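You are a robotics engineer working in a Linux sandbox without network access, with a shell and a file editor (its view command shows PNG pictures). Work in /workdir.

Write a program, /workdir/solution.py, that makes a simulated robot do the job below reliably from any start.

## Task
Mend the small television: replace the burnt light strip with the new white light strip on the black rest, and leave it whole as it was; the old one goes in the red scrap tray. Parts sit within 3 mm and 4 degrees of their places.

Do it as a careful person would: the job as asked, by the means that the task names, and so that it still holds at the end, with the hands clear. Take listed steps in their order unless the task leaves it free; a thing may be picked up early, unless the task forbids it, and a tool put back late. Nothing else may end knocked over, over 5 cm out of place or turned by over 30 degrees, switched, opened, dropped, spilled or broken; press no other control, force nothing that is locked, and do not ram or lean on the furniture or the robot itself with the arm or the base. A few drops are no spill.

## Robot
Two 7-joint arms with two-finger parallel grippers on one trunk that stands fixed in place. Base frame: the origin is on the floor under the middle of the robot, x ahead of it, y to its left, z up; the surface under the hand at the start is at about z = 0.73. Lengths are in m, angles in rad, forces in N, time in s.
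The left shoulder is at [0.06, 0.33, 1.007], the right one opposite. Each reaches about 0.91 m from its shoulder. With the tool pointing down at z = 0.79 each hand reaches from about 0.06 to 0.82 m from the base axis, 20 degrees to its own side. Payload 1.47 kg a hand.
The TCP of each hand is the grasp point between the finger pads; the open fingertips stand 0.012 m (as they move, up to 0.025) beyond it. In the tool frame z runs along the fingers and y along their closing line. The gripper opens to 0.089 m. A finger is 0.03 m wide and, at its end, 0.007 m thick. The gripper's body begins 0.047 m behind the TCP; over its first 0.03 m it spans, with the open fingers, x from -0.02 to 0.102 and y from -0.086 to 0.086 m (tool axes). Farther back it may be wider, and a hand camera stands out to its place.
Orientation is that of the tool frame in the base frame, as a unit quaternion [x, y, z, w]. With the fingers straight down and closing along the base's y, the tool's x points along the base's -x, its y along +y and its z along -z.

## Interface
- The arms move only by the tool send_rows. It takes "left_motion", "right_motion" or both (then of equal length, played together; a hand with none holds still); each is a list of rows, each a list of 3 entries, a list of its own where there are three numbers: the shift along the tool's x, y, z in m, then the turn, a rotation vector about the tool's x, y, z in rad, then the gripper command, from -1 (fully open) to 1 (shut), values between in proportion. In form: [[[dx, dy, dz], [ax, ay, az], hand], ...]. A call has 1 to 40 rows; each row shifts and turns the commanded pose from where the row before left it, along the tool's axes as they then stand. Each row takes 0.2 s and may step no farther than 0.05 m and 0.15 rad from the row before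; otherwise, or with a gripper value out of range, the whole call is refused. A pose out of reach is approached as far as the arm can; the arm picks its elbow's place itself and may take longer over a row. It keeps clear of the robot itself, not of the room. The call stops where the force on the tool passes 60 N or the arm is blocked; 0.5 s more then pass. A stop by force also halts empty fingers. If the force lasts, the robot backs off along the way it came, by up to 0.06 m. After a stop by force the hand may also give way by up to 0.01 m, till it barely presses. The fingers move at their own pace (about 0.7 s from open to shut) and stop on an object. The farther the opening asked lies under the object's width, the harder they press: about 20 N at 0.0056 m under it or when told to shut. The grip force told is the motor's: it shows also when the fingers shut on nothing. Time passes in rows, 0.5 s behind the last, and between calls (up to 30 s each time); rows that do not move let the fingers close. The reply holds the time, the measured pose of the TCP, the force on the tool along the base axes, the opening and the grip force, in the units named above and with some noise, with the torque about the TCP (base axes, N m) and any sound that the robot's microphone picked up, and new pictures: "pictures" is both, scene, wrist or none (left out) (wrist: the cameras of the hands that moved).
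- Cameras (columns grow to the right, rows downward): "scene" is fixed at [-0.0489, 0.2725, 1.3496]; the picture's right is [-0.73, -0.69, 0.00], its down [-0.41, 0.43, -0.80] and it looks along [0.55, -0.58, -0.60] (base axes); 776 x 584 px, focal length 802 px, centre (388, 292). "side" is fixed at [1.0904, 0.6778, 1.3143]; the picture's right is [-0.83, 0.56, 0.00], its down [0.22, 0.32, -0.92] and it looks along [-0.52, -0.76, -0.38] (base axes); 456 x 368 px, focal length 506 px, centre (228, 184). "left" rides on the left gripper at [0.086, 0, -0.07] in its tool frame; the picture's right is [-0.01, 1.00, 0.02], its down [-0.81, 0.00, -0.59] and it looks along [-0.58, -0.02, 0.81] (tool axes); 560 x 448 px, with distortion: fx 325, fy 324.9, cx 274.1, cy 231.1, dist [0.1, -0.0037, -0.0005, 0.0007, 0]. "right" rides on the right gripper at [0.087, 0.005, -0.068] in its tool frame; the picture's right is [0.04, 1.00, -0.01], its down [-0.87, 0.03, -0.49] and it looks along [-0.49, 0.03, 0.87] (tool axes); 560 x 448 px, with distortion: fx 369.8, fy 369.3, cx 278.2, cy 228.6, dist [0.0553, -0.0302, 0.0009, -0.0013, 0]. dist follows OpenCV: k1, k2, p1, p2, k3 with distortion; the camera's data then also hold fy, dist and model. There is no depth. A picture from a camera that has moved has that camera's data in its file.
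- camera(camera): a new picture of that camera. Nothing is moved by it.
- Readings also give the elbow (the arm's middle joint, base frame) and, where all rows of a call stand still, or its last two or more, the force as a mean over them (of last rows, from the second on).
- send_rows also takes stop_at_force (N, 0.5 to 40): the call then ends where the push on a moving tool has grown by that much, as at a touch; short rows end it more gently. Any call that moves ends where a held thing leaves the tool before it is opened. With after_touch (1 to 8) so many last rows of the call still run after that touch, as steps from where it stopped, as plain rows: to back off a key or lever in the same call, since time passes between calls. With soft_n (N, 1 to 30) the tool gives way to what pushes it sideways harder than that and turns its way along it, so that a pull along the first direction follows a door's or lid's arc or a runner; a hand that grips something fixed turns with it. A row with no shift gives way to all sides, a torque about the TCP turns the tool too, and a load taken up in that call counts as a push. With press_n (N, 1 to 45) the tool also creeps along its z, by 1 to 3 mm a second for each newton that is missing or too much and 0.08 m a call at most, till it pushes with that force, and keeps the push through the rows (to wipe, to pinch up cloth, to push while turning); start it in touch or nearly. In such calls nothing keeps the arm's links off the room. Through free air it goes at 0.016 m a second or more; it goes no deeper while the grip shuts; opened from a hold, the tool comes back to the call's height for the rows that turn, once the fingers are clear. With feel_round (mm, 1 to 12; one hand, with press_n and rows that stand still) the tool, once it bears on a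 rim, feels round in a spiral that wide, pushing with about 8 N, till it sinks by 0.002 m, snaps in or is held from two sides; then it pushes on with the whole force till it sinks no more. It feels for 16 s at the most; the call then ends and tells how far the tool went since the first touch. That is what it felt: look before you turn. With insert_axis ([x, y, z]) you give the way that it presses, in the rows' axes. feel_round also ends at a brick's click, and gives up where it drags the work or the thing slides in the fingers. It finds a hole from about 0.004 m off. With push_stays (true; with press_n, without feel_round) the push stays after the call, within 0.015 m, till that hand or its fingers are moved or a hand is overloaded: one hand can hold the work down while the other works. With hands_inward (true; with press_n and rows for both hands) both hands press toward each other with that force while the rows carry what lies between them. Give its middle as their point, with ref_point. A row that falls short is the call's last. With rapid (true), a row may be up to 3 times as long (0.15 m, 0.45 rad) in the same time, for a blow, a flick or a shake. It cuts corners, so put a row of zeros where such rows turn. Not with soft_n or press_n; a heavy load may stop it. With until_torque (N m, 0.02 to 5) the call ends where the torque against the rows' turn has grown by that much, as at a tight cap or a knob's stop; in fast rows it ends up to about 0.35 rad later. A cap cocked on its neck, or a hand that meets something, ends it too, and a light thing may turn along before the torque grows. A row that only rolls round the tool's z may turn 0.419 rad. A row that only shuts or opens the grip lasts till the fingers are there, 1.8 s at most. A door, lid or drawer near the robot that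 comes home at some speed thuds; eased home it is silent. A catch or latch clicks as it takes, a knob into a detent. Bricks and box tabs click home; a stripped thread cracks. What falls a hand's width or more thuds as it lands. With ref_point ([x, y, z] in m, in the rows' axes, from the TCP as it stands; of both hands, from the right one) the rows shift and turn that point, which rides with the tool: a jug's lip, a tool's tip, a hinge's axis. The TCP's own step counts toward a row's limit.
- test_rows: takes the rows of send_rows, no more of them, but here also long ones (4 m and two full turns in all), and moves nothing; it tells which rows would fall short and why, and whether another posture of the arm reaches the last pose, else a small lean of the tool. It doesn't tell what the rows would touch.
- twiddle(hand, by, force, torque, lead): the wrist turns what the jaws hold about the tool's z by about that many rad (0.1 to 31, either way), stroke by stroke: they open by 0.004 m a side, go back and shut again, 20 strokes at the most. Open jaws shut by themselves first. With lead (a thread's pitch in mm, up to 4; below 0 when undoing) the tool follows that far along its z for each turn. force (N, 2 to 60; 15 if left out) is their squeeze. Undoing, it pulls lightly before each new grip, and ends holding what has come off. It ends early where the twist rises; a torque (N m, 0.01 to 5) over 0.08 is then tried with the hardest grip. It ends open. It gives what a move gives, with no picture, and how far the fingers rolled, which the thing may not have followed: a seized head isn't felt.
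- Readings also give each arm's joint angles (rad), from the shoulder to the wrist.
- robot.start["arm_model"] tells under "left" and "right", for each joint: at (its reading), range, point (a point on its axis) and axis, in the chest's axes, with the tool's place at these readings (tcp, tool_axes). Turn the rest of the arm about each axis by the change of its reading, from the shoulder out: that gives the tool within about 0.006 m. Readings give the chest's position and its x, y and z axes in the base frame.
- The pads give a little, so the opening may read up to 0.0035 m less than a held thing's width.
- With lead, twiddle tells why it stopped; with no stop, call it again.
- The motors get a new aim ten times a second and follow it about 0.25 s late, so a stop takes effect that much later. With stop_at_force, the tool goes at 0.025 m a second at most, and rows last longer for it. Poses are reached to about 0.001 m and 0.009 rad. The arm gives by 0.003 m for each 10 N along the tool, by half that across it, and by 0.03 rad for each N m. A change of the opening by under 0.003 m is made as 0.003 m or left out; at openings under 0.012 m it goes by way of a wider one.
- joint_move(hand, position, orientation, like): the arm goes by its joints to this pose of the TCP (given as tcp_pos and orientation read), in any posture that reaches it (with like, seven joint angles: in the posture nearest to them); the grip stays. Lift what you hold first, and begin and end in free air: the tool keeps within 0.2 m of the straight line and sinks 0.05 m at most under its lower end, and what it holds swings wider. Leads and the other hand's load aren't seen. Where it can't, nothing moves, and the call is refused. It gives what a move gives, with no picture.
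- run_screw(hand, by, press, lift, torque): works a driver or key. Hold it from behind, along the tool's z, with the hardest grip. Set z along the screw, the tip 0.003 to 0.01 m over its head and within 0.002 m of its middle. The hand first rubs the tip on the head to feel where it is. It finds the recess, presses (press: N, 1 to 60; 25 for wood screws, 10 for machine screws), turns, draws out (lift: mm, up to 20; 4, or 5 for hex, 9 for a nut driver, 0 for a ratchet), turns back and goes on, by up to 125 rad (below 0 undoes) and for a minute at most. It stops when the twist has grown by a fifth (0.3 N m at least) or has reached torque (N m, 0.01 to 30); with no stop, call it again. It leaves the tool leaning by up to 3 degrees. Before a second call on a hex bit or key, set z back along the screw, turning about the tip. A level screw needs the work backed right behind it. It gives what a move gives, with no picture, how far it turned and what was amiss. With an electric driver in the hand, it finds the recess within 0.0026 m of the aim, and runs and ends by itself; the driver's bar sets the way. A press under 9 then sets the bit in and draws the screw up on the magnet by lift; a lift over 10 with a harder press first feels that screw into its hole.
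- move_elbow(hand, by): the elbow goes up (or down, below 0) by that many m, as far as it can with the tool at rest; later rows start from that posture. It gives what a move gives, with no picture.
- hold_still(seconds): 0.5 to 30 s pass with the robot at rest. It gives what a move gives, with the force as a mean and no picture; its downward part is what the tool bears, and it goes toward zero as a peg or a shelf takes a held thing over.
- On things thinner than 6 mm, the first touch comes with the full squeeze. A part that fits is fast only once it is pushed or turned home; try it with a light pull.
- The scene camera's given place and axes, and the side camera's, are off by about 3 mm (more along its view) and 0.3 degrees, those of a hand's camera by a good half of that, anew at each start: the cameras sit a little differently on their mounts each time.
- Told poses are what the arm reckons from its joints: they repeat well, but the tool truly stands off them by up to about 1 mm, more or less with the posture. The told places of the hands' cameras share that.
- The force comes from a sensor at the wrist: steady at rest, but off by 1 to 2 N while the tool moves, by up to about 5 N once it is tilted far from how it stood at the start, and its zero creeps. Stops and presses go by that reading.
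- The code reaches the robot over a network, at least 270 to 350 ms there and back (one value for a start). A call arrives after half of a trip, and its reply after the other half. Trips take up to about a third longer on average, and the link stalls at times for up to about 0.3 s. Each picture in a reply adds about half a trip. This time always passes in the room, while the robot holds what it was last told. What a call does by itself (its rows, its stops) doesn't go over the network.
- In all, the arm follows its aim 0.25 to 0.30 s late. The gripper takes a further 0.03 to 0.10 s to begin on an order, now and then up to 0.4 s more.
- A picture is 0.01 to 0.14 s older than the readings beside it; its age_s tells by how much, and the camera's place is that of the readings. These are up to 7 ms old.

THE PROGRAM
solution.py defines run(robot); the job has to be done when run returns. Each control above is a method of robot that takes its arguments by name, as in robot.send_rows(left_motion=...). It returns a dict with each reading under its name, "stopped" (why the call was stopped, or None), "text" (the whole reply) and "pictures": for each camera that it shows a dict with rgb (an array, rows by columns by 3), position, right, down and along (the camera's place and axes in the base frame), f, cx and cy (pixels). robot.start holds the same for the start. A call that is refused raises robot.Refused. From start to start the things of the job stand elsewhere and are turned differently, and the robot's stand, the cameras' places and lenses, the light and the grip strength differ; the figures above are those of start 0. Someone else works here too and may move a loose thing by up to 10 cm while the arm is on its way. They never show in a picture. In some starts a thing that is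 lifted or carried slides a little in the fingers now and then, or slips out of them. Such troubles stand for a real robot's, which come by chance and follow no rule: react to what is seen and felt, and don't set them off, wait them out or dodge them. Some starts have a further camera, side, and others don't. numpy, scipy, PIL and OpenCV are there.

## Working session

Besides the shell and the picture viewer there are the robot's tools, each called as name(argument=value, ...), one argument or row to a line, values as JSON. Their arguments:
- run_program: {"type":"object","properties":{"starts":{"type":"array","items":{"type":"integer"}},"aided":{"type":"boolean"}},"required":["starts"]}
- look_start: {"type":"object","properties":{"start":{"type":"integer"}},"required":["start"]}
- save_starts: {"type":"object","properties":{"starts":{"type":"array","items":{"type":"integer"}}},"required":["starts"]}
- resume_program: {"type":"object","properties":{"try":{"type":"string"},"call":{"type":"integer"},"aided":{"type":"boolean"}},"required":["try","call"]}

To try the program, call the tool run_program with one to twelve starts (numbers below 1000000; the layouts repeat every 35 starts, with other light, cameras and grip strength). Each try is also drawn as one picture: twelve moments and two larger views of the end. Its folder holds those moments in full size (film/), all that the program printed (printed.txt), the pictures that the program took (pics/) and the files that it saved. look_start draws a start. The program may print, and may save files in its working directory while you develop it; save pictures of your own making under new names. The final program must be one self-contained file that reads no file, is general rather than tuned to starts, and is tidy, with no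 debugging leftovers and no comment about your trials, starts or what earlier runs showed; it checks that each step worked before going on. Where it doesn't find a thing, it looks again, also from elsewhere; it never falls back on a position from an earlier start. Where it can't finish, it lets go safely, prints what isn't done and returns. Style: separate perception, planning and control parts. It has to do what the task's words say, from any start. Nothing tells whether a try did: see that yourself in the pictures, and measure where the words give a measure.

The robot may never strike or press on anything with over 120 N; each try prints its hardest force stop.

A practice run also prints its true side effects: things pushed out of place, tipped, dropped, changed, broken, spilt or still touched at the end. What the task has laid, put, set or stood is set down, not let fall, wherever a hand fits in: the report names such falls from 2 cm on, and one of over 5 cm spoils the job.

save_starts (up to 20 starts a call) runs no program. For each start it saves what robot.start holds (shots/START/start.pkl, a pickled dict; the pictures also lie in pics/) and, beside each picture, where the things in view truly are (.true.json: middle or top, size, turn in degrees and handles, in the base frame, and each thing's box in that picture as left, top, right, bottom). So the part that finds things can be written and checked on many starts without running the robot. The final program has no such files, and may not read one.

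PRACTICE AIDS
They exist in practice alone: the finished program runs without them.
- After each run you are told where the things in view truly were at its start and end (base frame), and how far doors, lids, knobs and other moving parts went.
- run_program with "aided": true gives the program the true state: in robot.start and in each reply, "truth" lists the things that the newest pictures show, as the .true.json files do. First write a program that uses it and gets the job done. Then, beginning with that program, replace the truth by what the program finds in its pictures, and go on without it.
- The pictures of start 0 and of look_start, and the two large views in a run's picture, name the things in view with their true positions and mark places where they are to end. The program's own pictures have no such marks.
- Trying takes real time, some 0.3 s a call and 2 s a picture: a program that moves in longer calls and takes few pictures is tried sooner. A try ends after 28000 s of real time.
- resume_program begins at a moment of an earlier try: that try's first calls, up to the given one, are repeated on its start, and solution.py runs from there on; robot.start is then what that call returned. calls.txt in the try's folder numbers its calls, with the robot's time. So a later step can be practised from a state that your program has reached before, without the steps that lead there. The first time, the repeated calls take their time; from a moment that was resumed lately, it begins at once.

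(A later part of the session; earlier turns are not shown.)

View /workdir/pics/m0.png

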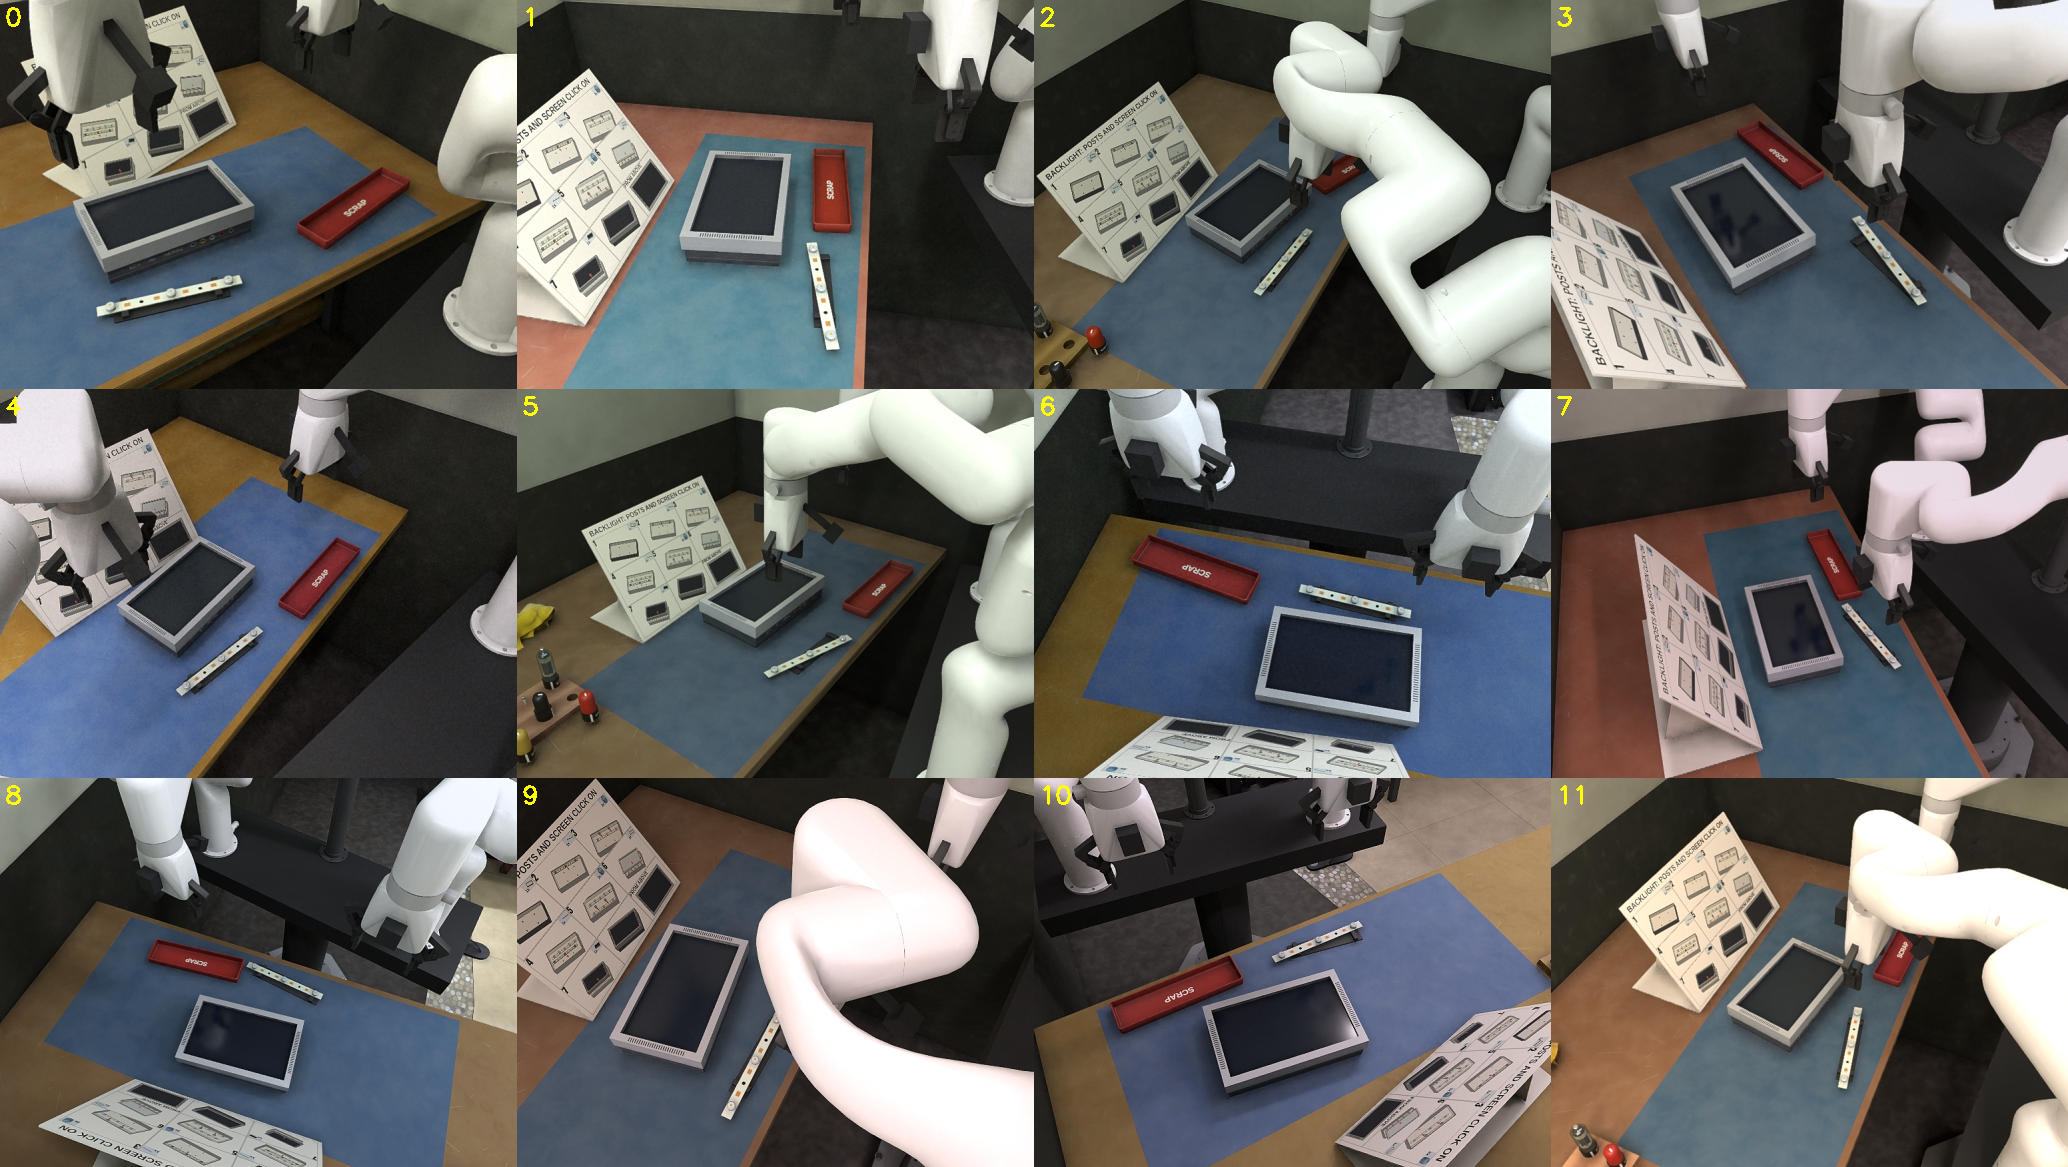

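View /workdir/pics/m1.png

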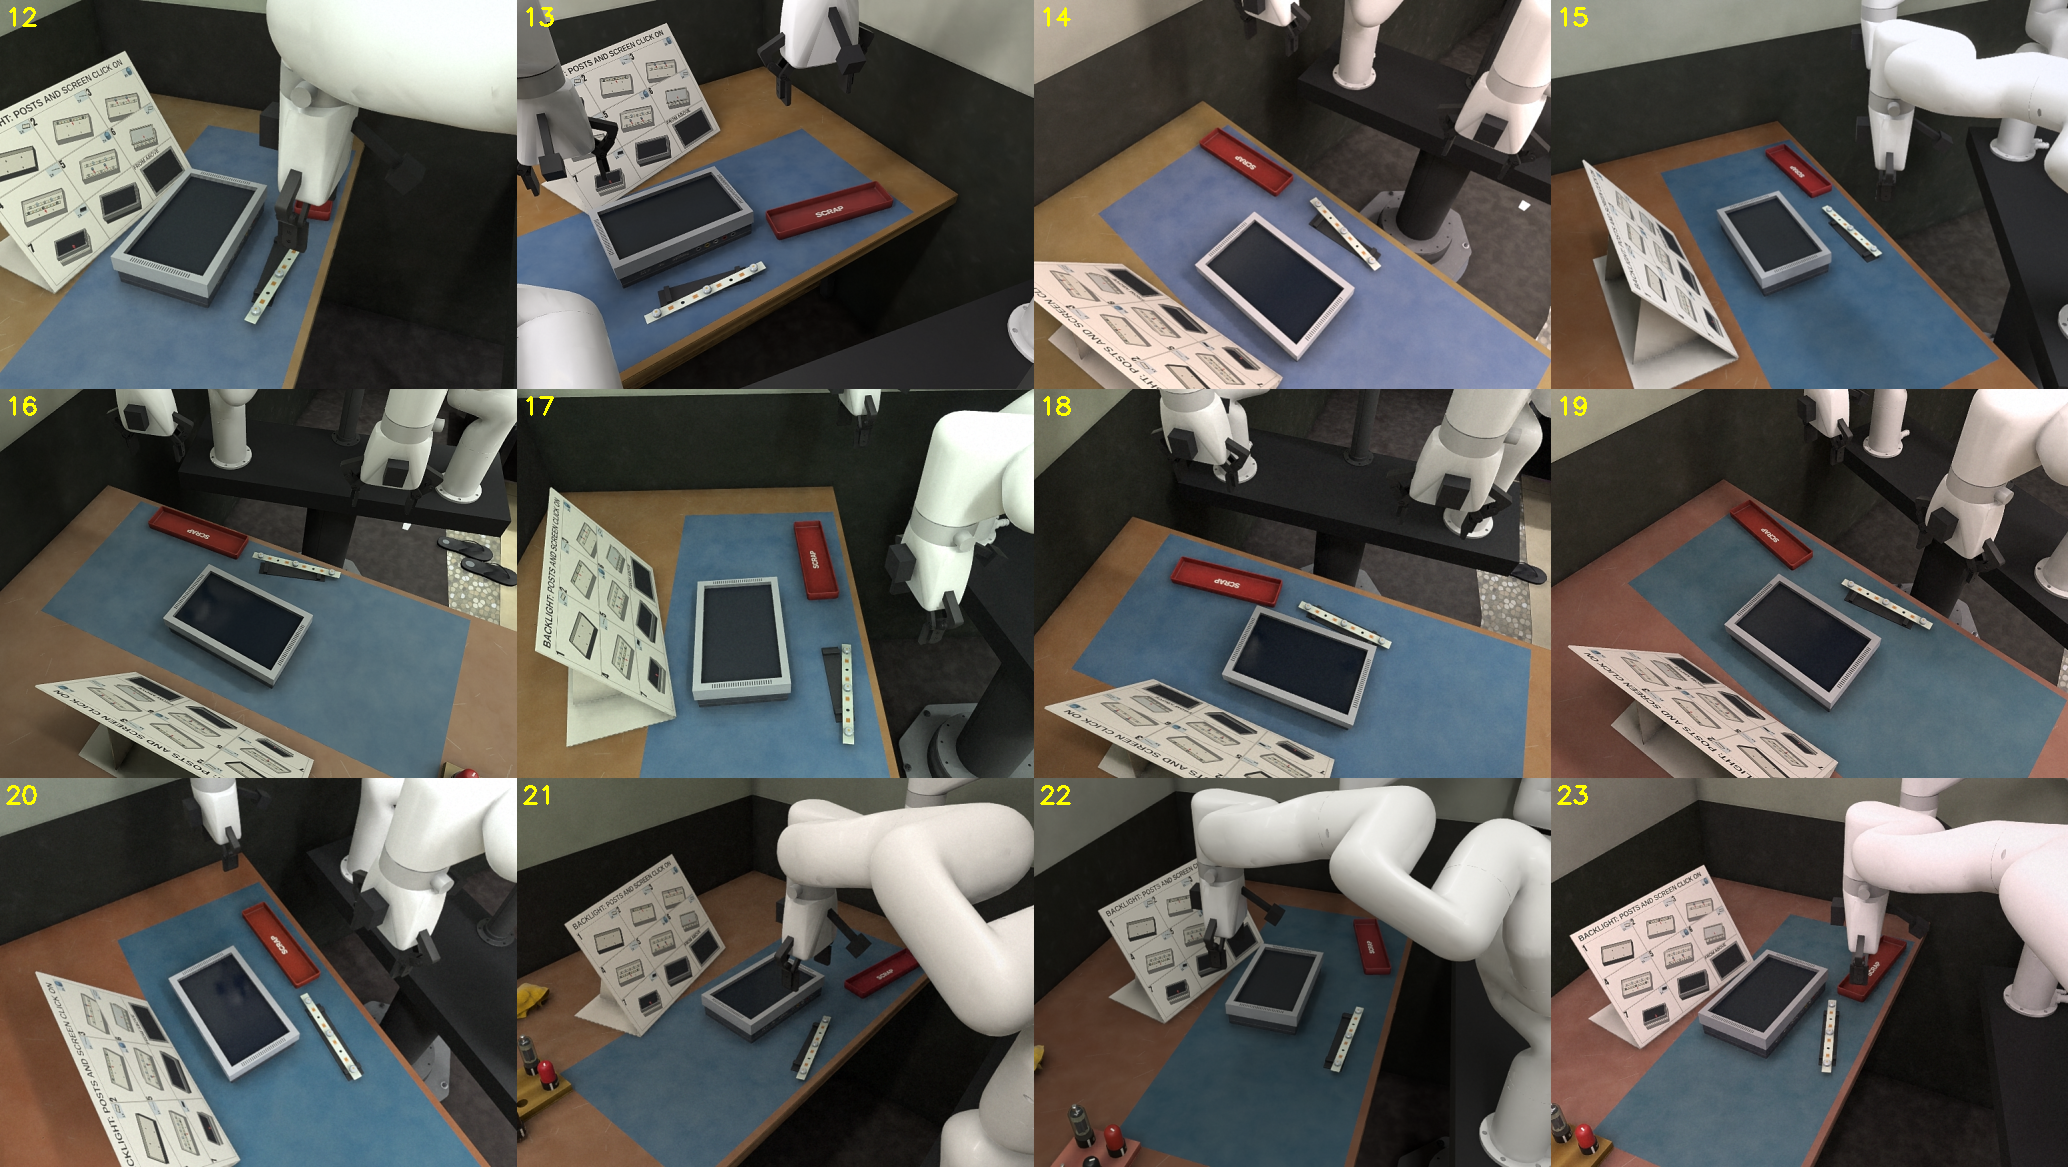

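View /workdir/pics/m2.png

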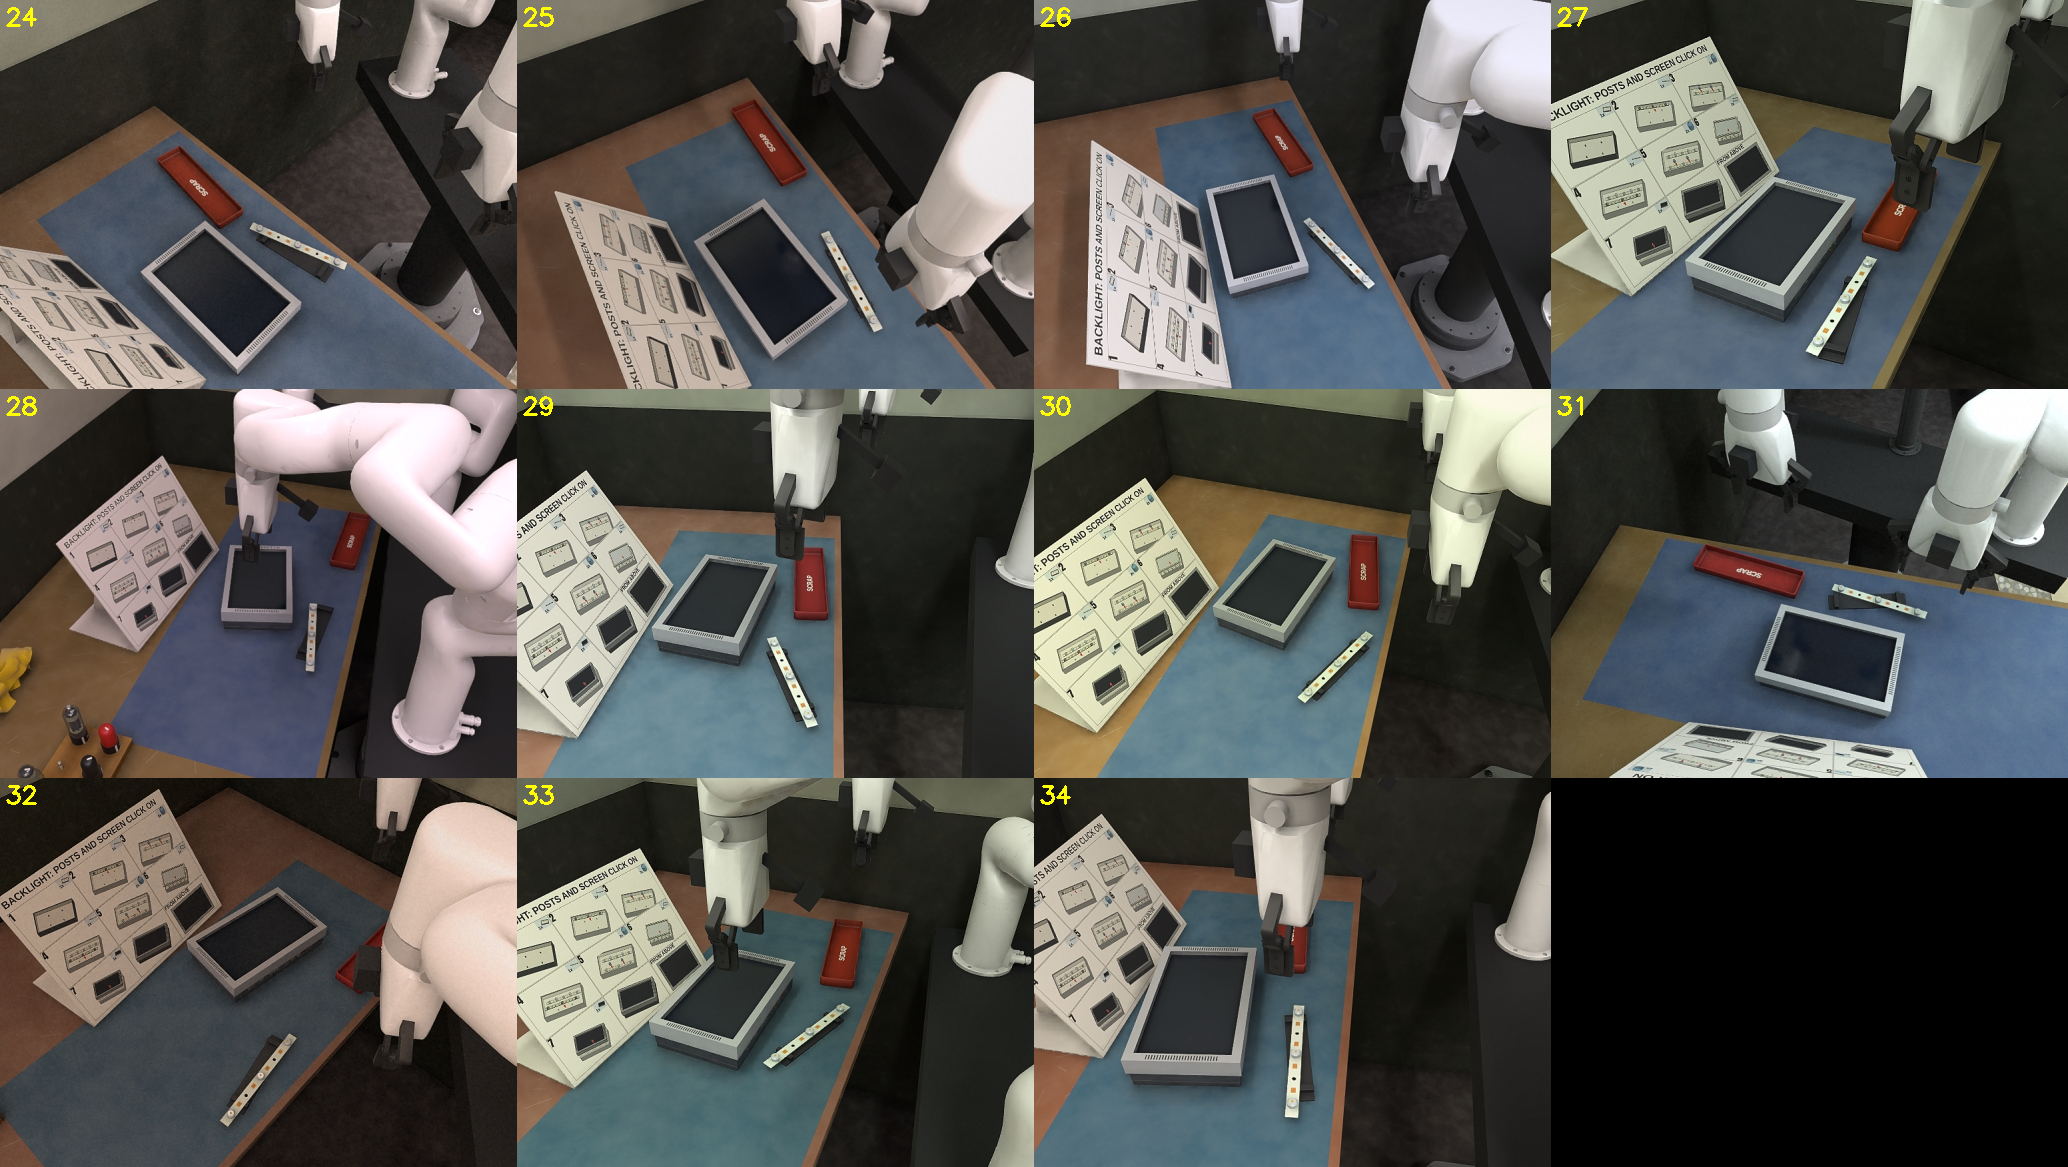

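```bash
cd /workdir; mkdir -p dev; cat > dev/lib0.py <<'E'
import numpy as np, cv2, json, pickle
from scipy.spatial.transform import Rotation as Rot

def down(yaw=0.0):
    return Rot.from_euler('z', yaw).as_matrix() @ np.diag([-1.0, 1.0, -1.0])
def rot(axis, a):
    axis=np.array(axis,float)
    return Rot.from_rotvec(axis/np.linalg.norm(axis)*a).as_matrix()

class Rob:
    def __init__(s, robot):
        s.r=robot; s.last=dict(robot.start); s.n=0
        s.grip={h:(-1.0 if s.last[h+'_gripper_width']>0.085 else (1.0 if s.last[h+'_grip_force']>5 else s.g(s.last[h+'_gripper_width']))) for h in('left','right')}
        s.truth={}
        s.upd(robot.start)
    def g(s,w): return float(np.clip(1-2*w/0.089,-1,1))
    def upd(s,rep):
        s.last.update(rep)
        t=rep.get('truth')
        if t:
            if isinstance(t,dict): t=t.get('things',t)
            for x in t: s.truth[x['name']]=x
        return rep
    def pose(s,h):
        return np.array(s.last[h+'_tcp_pos']), Rot.from_quat(s.last[h+'_orientation']).as_matrix()
    def rows(s,h,p,R,step=0.04,astep=0.13,n=None):
        p0,R0=s.pose(h)
        if R is None: R=R0
        p=np.array(p,float)
        rv=Rot.from_matrix(R0.T@R).as_rotvec()
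        if n is None: n=max(1,int(np.ceil(np.linalg.norm(p-p0)/step)),int(np.ceil(np.linalg.norm(rv)/astep)))
        out=[];Rc=R0
        for i in range(n):
            out.append([(Rc.T@(p-p0)/n).tolist(),(rv/n).tolist(),s.grip[h]])
            Rc=Rc@Rot.from_rotvec(rv/n).as_matrix()
        return out
    def move(s,h,p,R=None,step=0.04,astep=0.13,**kw):
        rows=s.rows(h,p,R,step,astep)
        for i in range(0,len(rows),40):
            rep=s.upd(s.r.send_rows(**{h+'_motion':rows[i:i+40]},**kw))
            if rep['stopped']: break
        s.show(h,rep,'move->%s'%np.round(p,4))
        return rep
    def show(s,h,rep,tag=''):
        L=s.last
        extra=[l for l in rep['text'].split('\n') if not l.startswith(('left_','right_','chest','time_s'))]
        print(tag,h,'t',L['time_s'],'p',L[h+'_tcp_pos'],'F',L[h+'_ft_force'],'T',L[h+'_ft_torque'],'w',L[h+'_gripper_width'],L[h+'_grip_force'],'stop',rep['stopped'],[e[:200] for e in extra])
    def setgrip(s,h,w):
        s.grip[h]=s.g(w)
        rep=s.upd(s.r.send_rows(**{h+'_motion':[[[0,0,0],[0,0,0],s.grip[h]]]*2}))
        s.show(h,rep,'grip %.3f'%w); return rep
    def pic(s,c,name=None):
        rep=s.upd(s.r.camera(camera=c)); p=rep['pictures'][c]
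        if name:
            cv2.imwrite(name+'.png',p['rgb'][:,:,::-1])
            pickle.dump(dict(pic=p,truth=dict(s.truth),read={k:v for k,v in s.last.items() if k not in('pictures','truth')}),open(name+'.pkl','wb'))
        return p
E
cat dev/lib0.py > solution.py; cat >> solution.py <<'E'

def run(robot):
    r=Rob(robot)
    print(robot.start.get('truth'))
    lf=r.truth['backlight leaflet']; c=np.array(lf['centre']); yaw=np.radians(lf['yaw']+90)
    Rz=rot([0,0,1],yaw)
    n=Rz@np.array([-0.81,0,0.587]); up=Rz@np.array([0.587,0,0.81]); lft=Rz@np.array([0,1,0.])
    R=Rz@rot([0,1,0],-np.radians(25))@down(0)
    r.move('left',[0.35,0.35,1.05])
    k=0
    for u in (0.08,0.0,-0.07):
        for v in ((0.125,0,-0.125) if u!=0 else (-0.125,0,0.125)):
            cam=c+n*0.165+up*(u+0.01)+lft*v
            r.move('right',cam-R@np.array([0.087,0.005,-0.068]),R)
            r.pic('right','leaf%d'%k);k+=1
    r.move('right',[0.55,-0.3,1.0],down(0))
    tv=r.truth['small television case']; c=np.array(tv['centre']); yaw=np.radians(tv['yaw']+90)
    Rz=rot([0,0,1],yaw)
    r.move('right',c+Rz@[-0.02,0,0.15],down(yaw)); r.pic('right','tv0')
    r.move('right',c+Rz@[-0.10,-0.08,0.07],Rz@rot([0,1,0],-np.radians(25))@down(0)); r.pic('right','tv1')
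    r.move('right',c+Rz@[-0.10,-0.18,0.10],Rz@rot([0,0,1],1.0)@rot([0,1,0],-np.radians(25))@down(0)); 
    r.move('right',c+Rz@[-0.05,-0.17,0.05],Rz@rot([0,0,1],1.3)@rot([0,1,0],-np.radians(30))@down(0)); r.pic('right','tv2')
    r.move('right',c+Rz@[-0.10,-0.18,0.20],down(yaw));
    st=r.truth['white light strip']; c=np.array(st['centre']); yaw=np.radians(st['yaw']+90)
    r.move('right',c+rot([0,0,1],yaw)@[0.03,0,0.10],down(yaw)); r.pic('right','st0')
    r.move('right',[0.4,-0.4,1.05],down(0))
    r.pic('scene','sc')
    print(r.last['text'])
E
```

```text
(no output)
```

run_program(
  starts=[0],
  aided=true,
)

```text
start 0: the program ran to its end; ended at 48 s after 32 calls; force stops 0; side effects: none; picture: runs/003_start0/film.png
truly, at the start (base frame, m): small television case middle [0.565, -0.144, 0.748], turned -106.0 degrees; white light strip middle [0.427, -0.045, 0.747], turned -119.0 degrees; silver-framed screen middle [0.565, -0.144, 0.776], turned -106.0 degrees; scrap top [0.356, -0.425, 0.733], turned -92.0 degrees; red scrap tray middle [0.356, -0.425, 0.74], turned -92.0 degrees; black rest middle [0.427, -0.045, 0.736], turned -119.0 degrees; backlight leaflet middle [0.813, -0.287, 0.855], turned -84.0 degrees
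truly, at the end (base frame, m): small television case middle [0.565, -0.144, 0.748], turned -106.0 degrees; white light strip middle [0.427, -0.045, 0.747], turned -119.0 degrees; silver-framed screen middle [0.565, -0.144, 0.776], turned -106.0 degrees; scrap top [0.356, -0.425, 0.733], turned -92.0 degrees; red scrap tray middle [0.356, -0.425, 0.74], turned -92.0 degrees
.7397, -0.1731, 0.8786] F [0.0, -0.4, 1.3] T [0.05, 0.08, 0.03] w 0.0889 0.2 stop None ["right joints allow a turn about the tool's z of: [0.349, -6.283]"]
move->[ 0.7526 -0.2984  0.8784] right t 24.2 p [0.7531, -0.2985, 0.8786] F [0.0, -0.6, 1.3] T [0.05, 0.08, 0.04] w 0.0889 0.1 stop None ["right joints allow a turn about the tool's z of: [0.524, -5.934]"]
move->[ 0.7656 -0.4227  0.8784] right t 26.6 p [0.7651, -0.4234, 0.8784] F [-0.4, -1.0, 1.5] T [0.12, 0.06, 0.06] w 0.0889 0.1 stop None ["right joints allow a turn about the tool's z of: [0.698, -5.585]"]
move->[ 0.55 -0.3   1.  ] right t 29.6 p [0.5502, -0.2995, 0.9994] F [0.2, 0.2, -0.2] T [0.0, 0.02, 0.0] w 0.0889 0.0 stop None ["right joints allow a turn about the tool's z of: [0.524, -6.109]"]
move->[ 0.5458 -0.1385  0.898 ] right t 31.4 p [0.5466, -0.1395, 0.8976] F [-0.3, -0.5, -0.1] T [0.06, -0.05, -0.01] w 0.0889 0.1 stop None ["right joints allow a turn about the tool's z of: [0.0, -6.283]"]
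move->[ 0.4468 -0.1933  0.818 ] right t 33.8 p [0.454, -0.1885, 0.8257] F [-0.4, 0.4, 1.0] T [-0.01, 0.03, 0.0] w 0.0889 0.1 stop None ["right hand out of reach, approached as far as the arm can: row 4 (row 4: the arm would meet the robot's body; short by 0.012 m and 0.035 rad)", "right joints allow a turn about the tool's z of: [0.0, -4.014]"]
move->[ 0.4193 -0.2895  0.848 ] right t 36.8 p [0.4187, -0.2894, 0.8478] F [-0.1, -0.7, 1.0] T [0.05, 0.04, 0.02] w 0.0889 0.1 stop None ["right joints allow a turn about the tool's z of: [1.571, -4.363]"]
move->[ 0.4701 -0.2936  0.798 ] right t 38.4 p [0.471, -0.2936, 0.7978] F [-0.5, -0.3, 1.1] T [-0.02, -0.02, -0.02] w 0.0889 0.0 stop None ["right joints allow a turn about the tool's z of: [2.094, -4.189]"]
move->[ 0.4193 -0.2895  0.948 ] right t 42.0 p [0.4188, -0.2893, 0.9483] F [-0.1, 0.4, 0.3] T [-0.05, -0.01, 0.0] w 0.0889 0.0 stop None ["right joints allow a turn about the tool's z of: [0.524, -6.283]"]
move->[ 0.4532 -0.0595  0.847 ] right t 44.2 p [0.4397, -0.1456, 0.8842] F [0.0, -0.1, 0.4] T [0.01, -0.01, 0.0] w 0.0889 0.2 stop None ['right hand out of reach, approached as far as the arm can: row 5 (row 5: joint 7 at its end (1 is at the shoulder); short by 0.023 m and 0.017 rad)', "right joints allow a turn about the tool's z of: [0.0, -6.109]"]
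move->[ 0.4  -0.4   1.05] right t 47.3 p [0.4002, -0.4006, 1.0501] F [-0.3, 0.1, 0.4] T [-0.01, -0.05, -0.01] w 0.0889 0.0 stop None ["right joints allow a turn about the tool's z of: [1.396, -5.934]"]
taken
```

```bash
cd /workdir; ls runs/003_start0 runs/003_start0/*/ | head -80; head -c 2500 runs/003_start0/printed.txt; cat runs/003_start0/calls.txt | head -5; cat > dev/mont.py <<'E'
import sys,cv2,numpy as np
out=sys.argv[1]; cols=int(sys.argv[2]); sc=float(sys.argv[3]); fs=sys.argv[4:]
ims=[cv2.imread(f) for f in fs]
ims=[cv2.resize(i,None,fx=sc,fy=sc,interpolation=cv2.INTER_CUBIC if sc>1 else cv2.INTER_AREA) for i in ims]
H=max(i.shape[0] for i in ims);W=max(i.shape[1] for i in ims)
rows=(len(ims)+cols-1)//cols
o=np.zeros((rows*H,cols*W,3),np.uint8)
for k,i in enumerate(ims):
    o[k//cols*H:k//cols*H+i.shape[0],k%cols*W:k%cols*W+i.shape[1]]=i
    lab='/'.join(p for p in fs[k].split('/') if p not in('runs','pics','files'))[-32:]
    cv2.putText(o,lab,(k%cols*W+3,k//cols*H+14),0,0.45,(0,255,255),1)
cv2.imwrite(out,o)
E
```

```text
runs/003_start0:
calls.txt
film
film.png
leaf0.pkl
leaf0.png
leaf1.pkl
leaf1.png
leaf2.pkl
leaf2.png
leaf3.pkl
leaf3.png
leaf4.pkl
leaf4.png
leaf5.pkl
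leaf5.png
leaf6.pkl
leaf6.png
leaf7.pkl
leaf7.png
leaf8.pkl
leaf8.png
pics
printed.txt
sc.pkl
sc.png
solution.py
st0.pkl
st0.png
tv0.pkl
tv0.png
tv1.pkl
tv1.png
tv2.pkl
tv2.png

runs/003_start0/film/:
00_0s.png
01_6s.png
02_12s.png
03_17s.png
04_22s.png
05_27s.png
06_27s.png
07_34s.png
08_42s.png
09_47s.png
10_48s.png
11_48s.png

runs/003_start0/pics/:
000_left.json
000_left.png
000_right.json
000_right.png
000_scene.json
000_scene.png
000_side.json
000_side.png
004_right.json
004_right.png
006_right.json
006_right.png
009_right.json
009_right.png
011_right.json
011_right.png
014_right.json
014_right.png
016_right.json
016_right.png
019_right.json
019_right.png
021_right.json
021_right.png
023_right.json
023_right.png
027_right.json
027_right.png
030_right.json
[{'name': 'small television case', 'centre': [0.565, -0.144, 0.748], 'size': [0.256, 0.159, 0.038], 'yaw': -106.0, 'tilt': 0, 'foot_top_z': [0.729, 0.767]}, {'name': 'white light strip', 'centre': [0.427, -0.045, 0.747], 'size': [0.218, 0.018, 0.009], 'yaw': -119.0, 'tilt': 0, 'foot_top_z': [0.742, 0.752]}, {'name': 'silver-framed screen', 'centre': [0.565, -0.144, 0.776], 'size': [0.263, 0.166, 0.029], 'yaw': -106.0, 'tilt': 0, 'foot_top_z': [0.761, 0.79]}, {'name': 'scrap', 'top': [0.356, -0.425, 0.733], 'size': [0.252, 0.064], 'yaw': -92.0}, {'name': 'red scrap tray', 'centre': [0.356, -0.425, 0.74], 'size': [0.258, 0.069, 0.022], 'yaw': -92.0, 'tilt': 0, 'foot_top_z': [0.729, 0.751]}, {'name': 'black rest', 'centre': [0.427, -0.045, 0.736], 'size': [0.176, 0.037, 0.013], 'yaw': -119.0, 'tilt': 0, 'foot_top_z': [0.729, 0.742]}, {'name': 'backlight leaflet', 'centre': [0.813, -0.287, 0.855], 'size': [0.398, 0.182, 0.251], 'yaw': -84.0, 'tilt': 0, 'foot_top_z': [0.729, 0.981]}]
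move->[0.35 0.35 1.05] left t 2.5 p [0.3501, 0.3503, 1.0487] F [0.4, 0.0, -0.3] T [-0.01, 0.04, 0.0] w 0.0889 0.0 stop None ["left joints allow a turn about the tool's z of: [1.396, -6.283]"]
move->[ 0.8271 -0.1649  0.9999] right t 6.1 p [0.8265, -0.1642, 0.9994] F [0.0, -0.2, 1.8] T [0.03, 0.1, 0.02] w 0.0889 0.1 stop None ["right joints allow a turn about the tool's z of: [0.0, -6.283]"]
move->[ 0.8401 -0.2892  0.9999] right t 9.3 p [0.841, -0.2889, 1.0018] F [0.0, -0.2, 1.0] T [0.04, 0.07, 0.03] w 0.0889 0.0 stop None ["right joints allow a turn about the tool's z of: [0.175, -6.109]"]
move->[ 0.8532 -0.4135  0.9999] right t 11.7 p [0.8504, -0.3955, 0.9987] F [-0.3, -0.3, 1.3] T [0.04, 0.04, 0.03] w 0.0889 0.0 stop None ['right hand out of reach, approached as far as the arm can: row 4 (row 4: joint 1 at its end (1 is at the shoulder); short by 0.019 m and 0.0 rad)', "right joints allow a turn about the tool's z of: [0.349, -5.76]"]
move->[ 0.8065 -0.4184  0.9351] right t 13.8 p [0.806, -0.4187, 0.936] F [-0.1, 0.3, 1.2] T [-0.02, 0.06, 0.0] w 0.0889 0.2 stop None ["right joints allow a turn about the tool's z of: [0.698, -5.585]"]
move->[ 0.7934 -0.2941  0.9351] right t 16.7 p [0.7937, -0.2946, 0.9332] F [-0.4, -0.3, 1.3] T [0.04, 0.03, 0.02] w 0.0889 0.1 stop None ["right joints allow a turn about the tool's z of: [0.524, -5.934]"]
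move->[ 0.7804 -0.1698  0.9351] right t 19.2 p [0.7802, -0.1699, 0.9354] F [0.0, -0.2, 1.1] T [0.03, 0.08, 0.02] w 0.0889 0.0 stop None ["right joi1 2.5 s send_rows
2 6.1 s send_rows
3 6.5 s camera
4 9.3 s send_rows
5 9.6 s camera
```

```bash
cd /workdir; python3 -c "
import cv2,numpy as np
order=[0,1,2,5,4,3,6,7,8]
ims=[cv2.imread(f'runs/003_start0/leaf{k}.png')[::-1,::-1] for k in order]
cv2.imwrite('pics/a.png',np.vstack([np.hstack(ims[i*3:i*3+3]) for i in range(3)]))
"; python3 dev/mont.py pics/b.png 2 1.5 runs/003_start0/{tv0,tv1,tv2,st0}.png
```

```text
(no output)
```

View /workdir/pics/a.png

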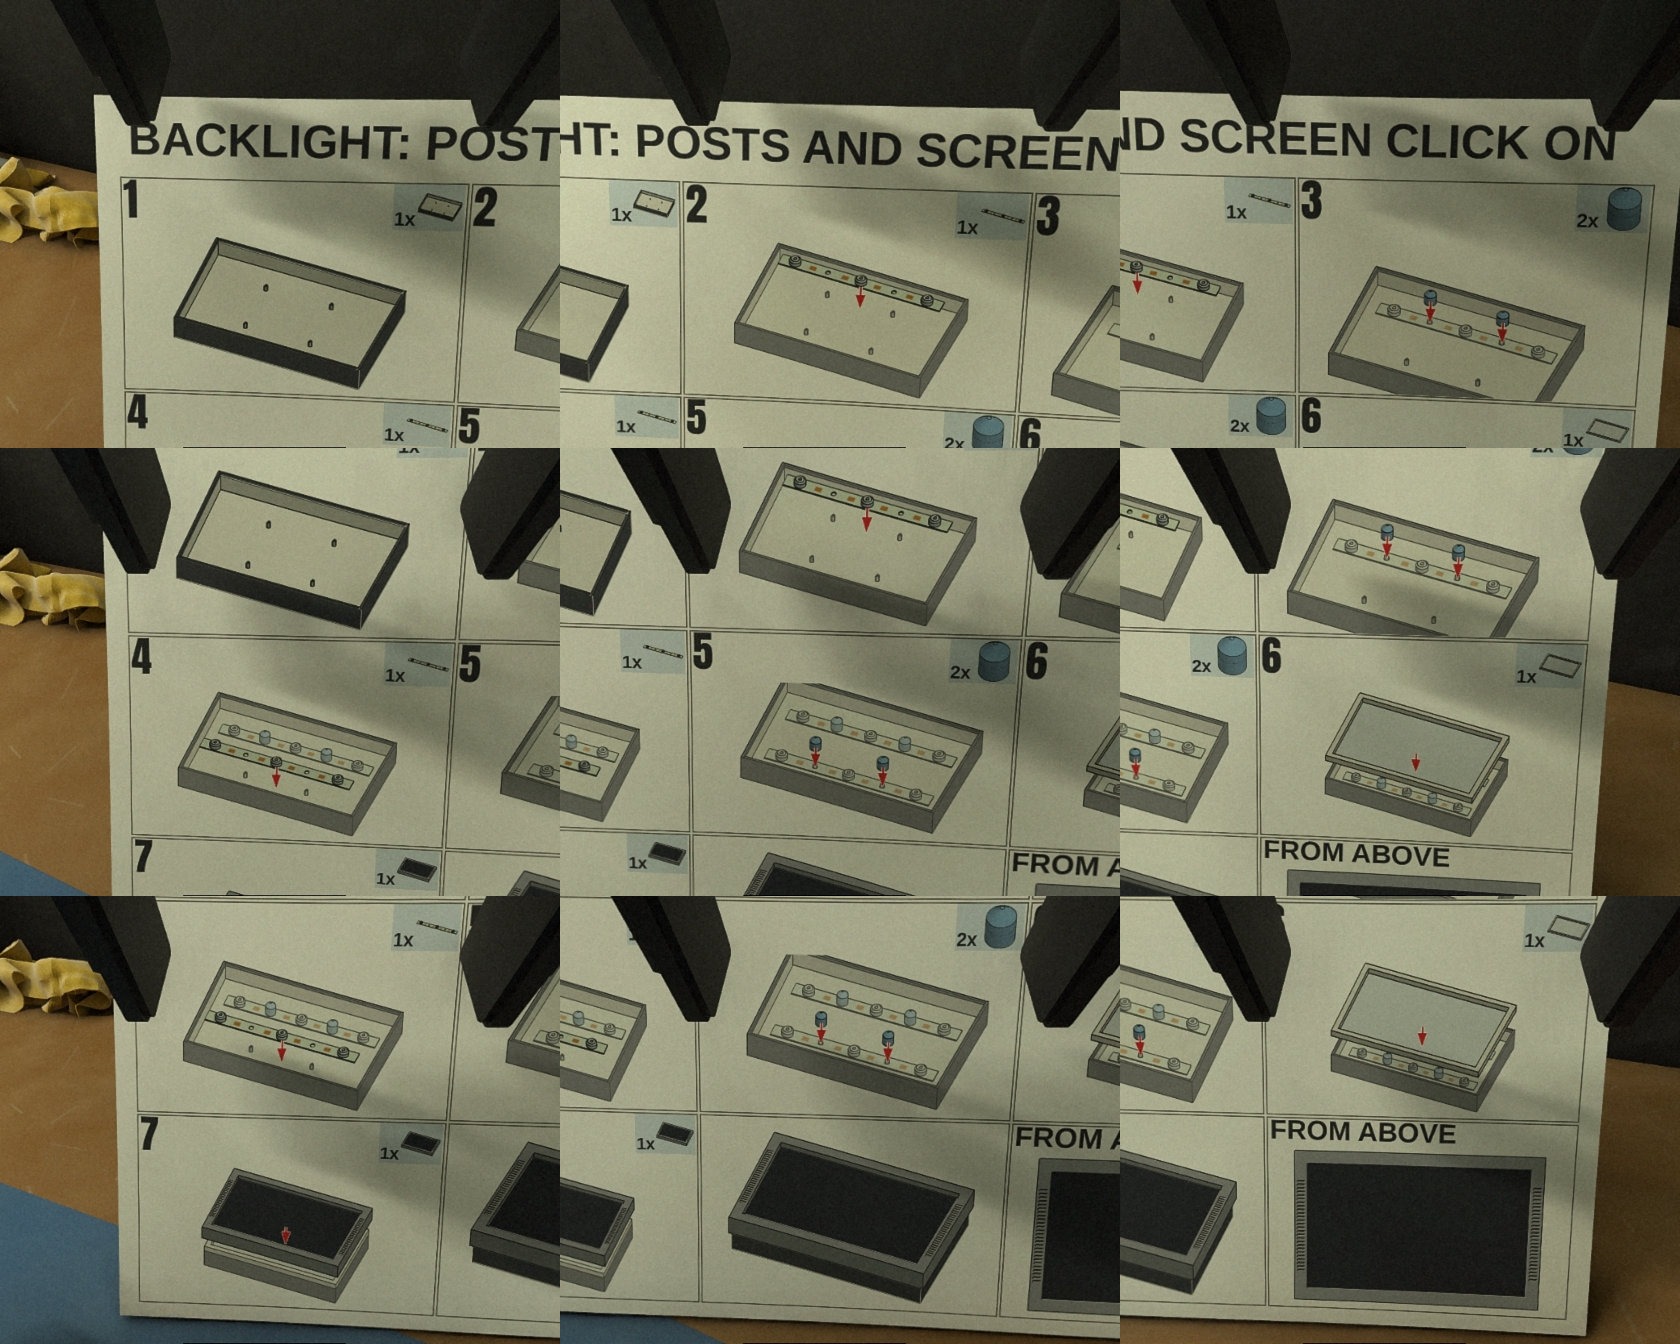

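View /workdir/pics/b.png

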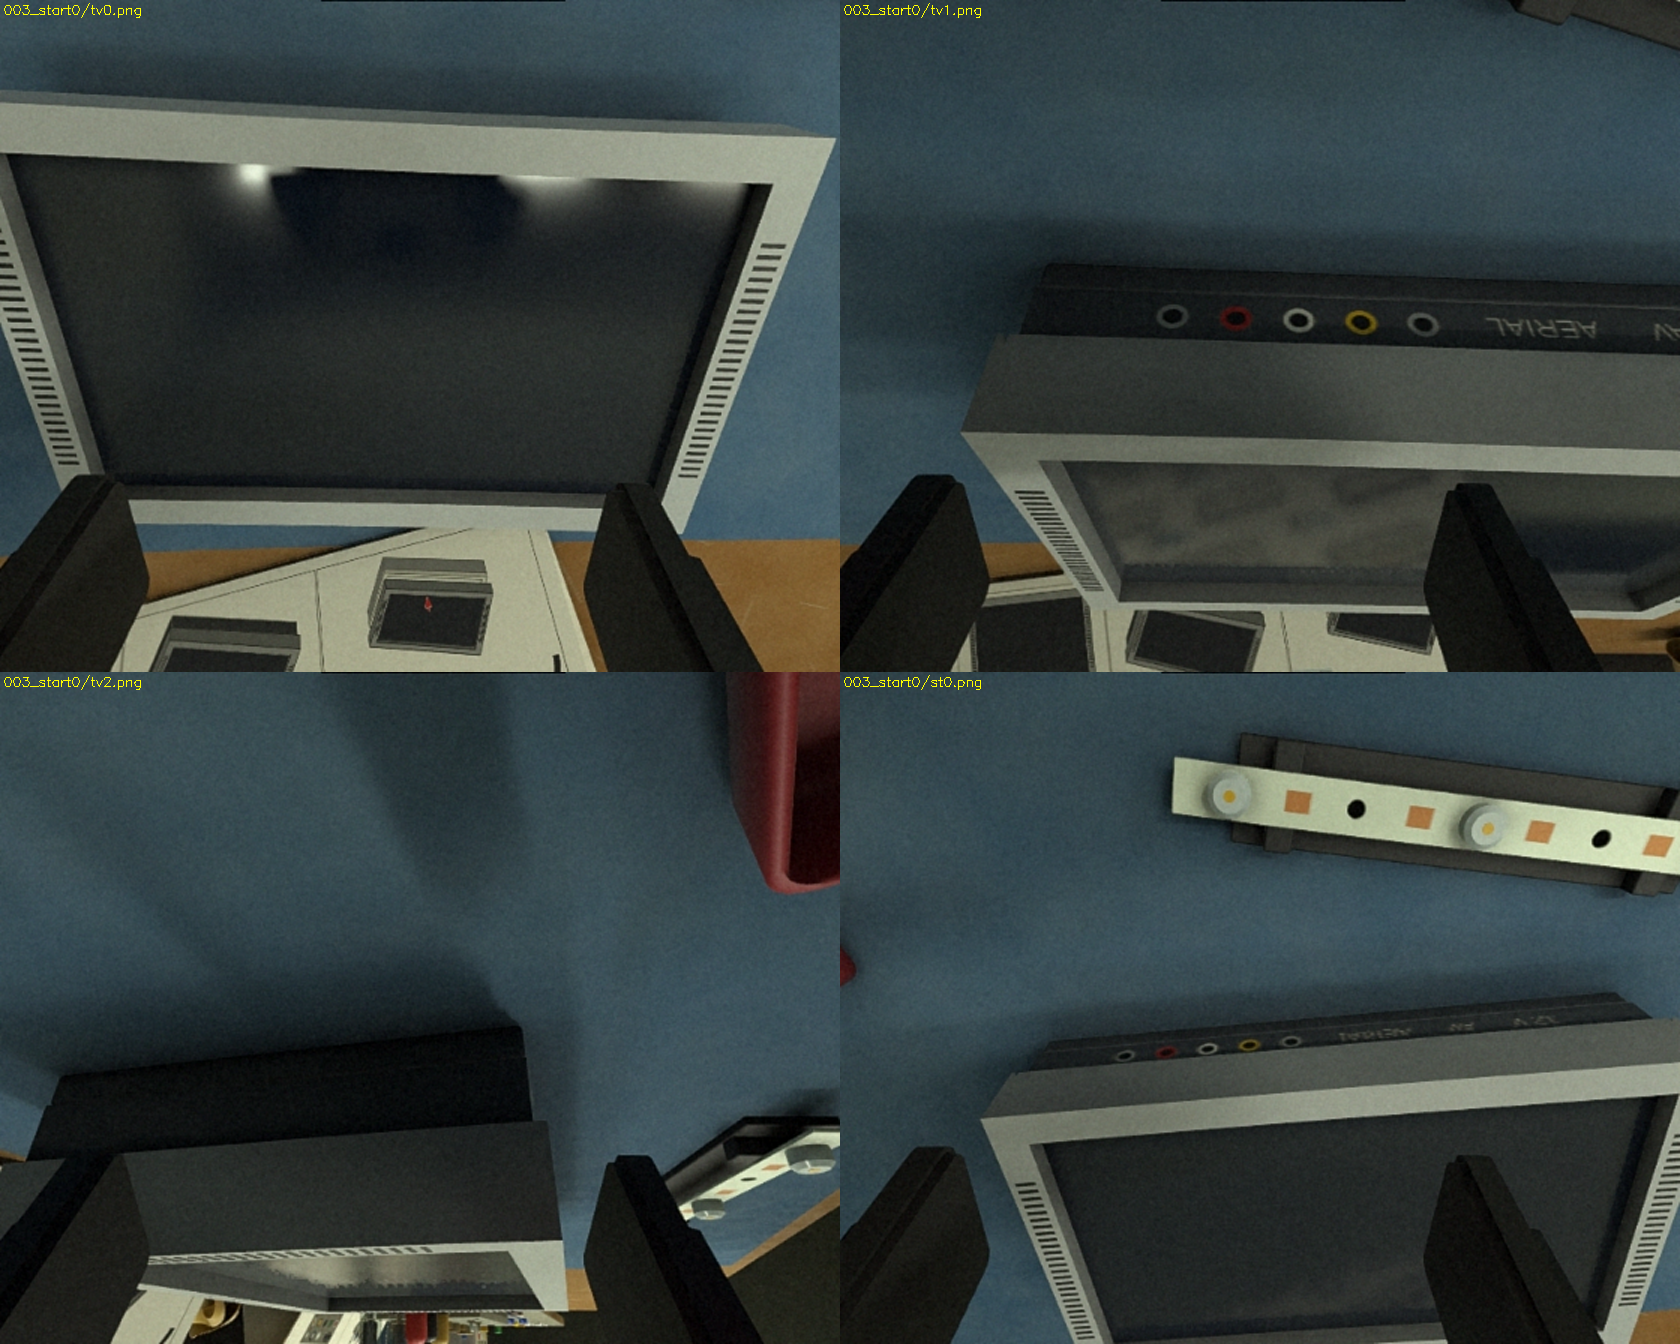

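```bash
cd /workdir; python3 -c "
import cv2,numpy as np
def L(k): return cv2.imread(f'runs/003_start0/leaf{k}.png')[::-1,::-1]
def z(im,x,y): return cv2.resize(cv2.convertScaleAbs(im[y:y+190,x:x+270],alpha=1.4),None,fx=3,fy=3,interpolation=cv2.INTER_CUBIC)
cv2.imwrite('pics/a.png',np.vstack([np.hstack([z(L(8),170,40),z(L(7),170,40)]),np.hstack([z(L(6),150,240),z(L(2),270,170)])]))
"; grep -n "stop" runs/003_start0/printed.txt | wc -l
```

```text
18
```

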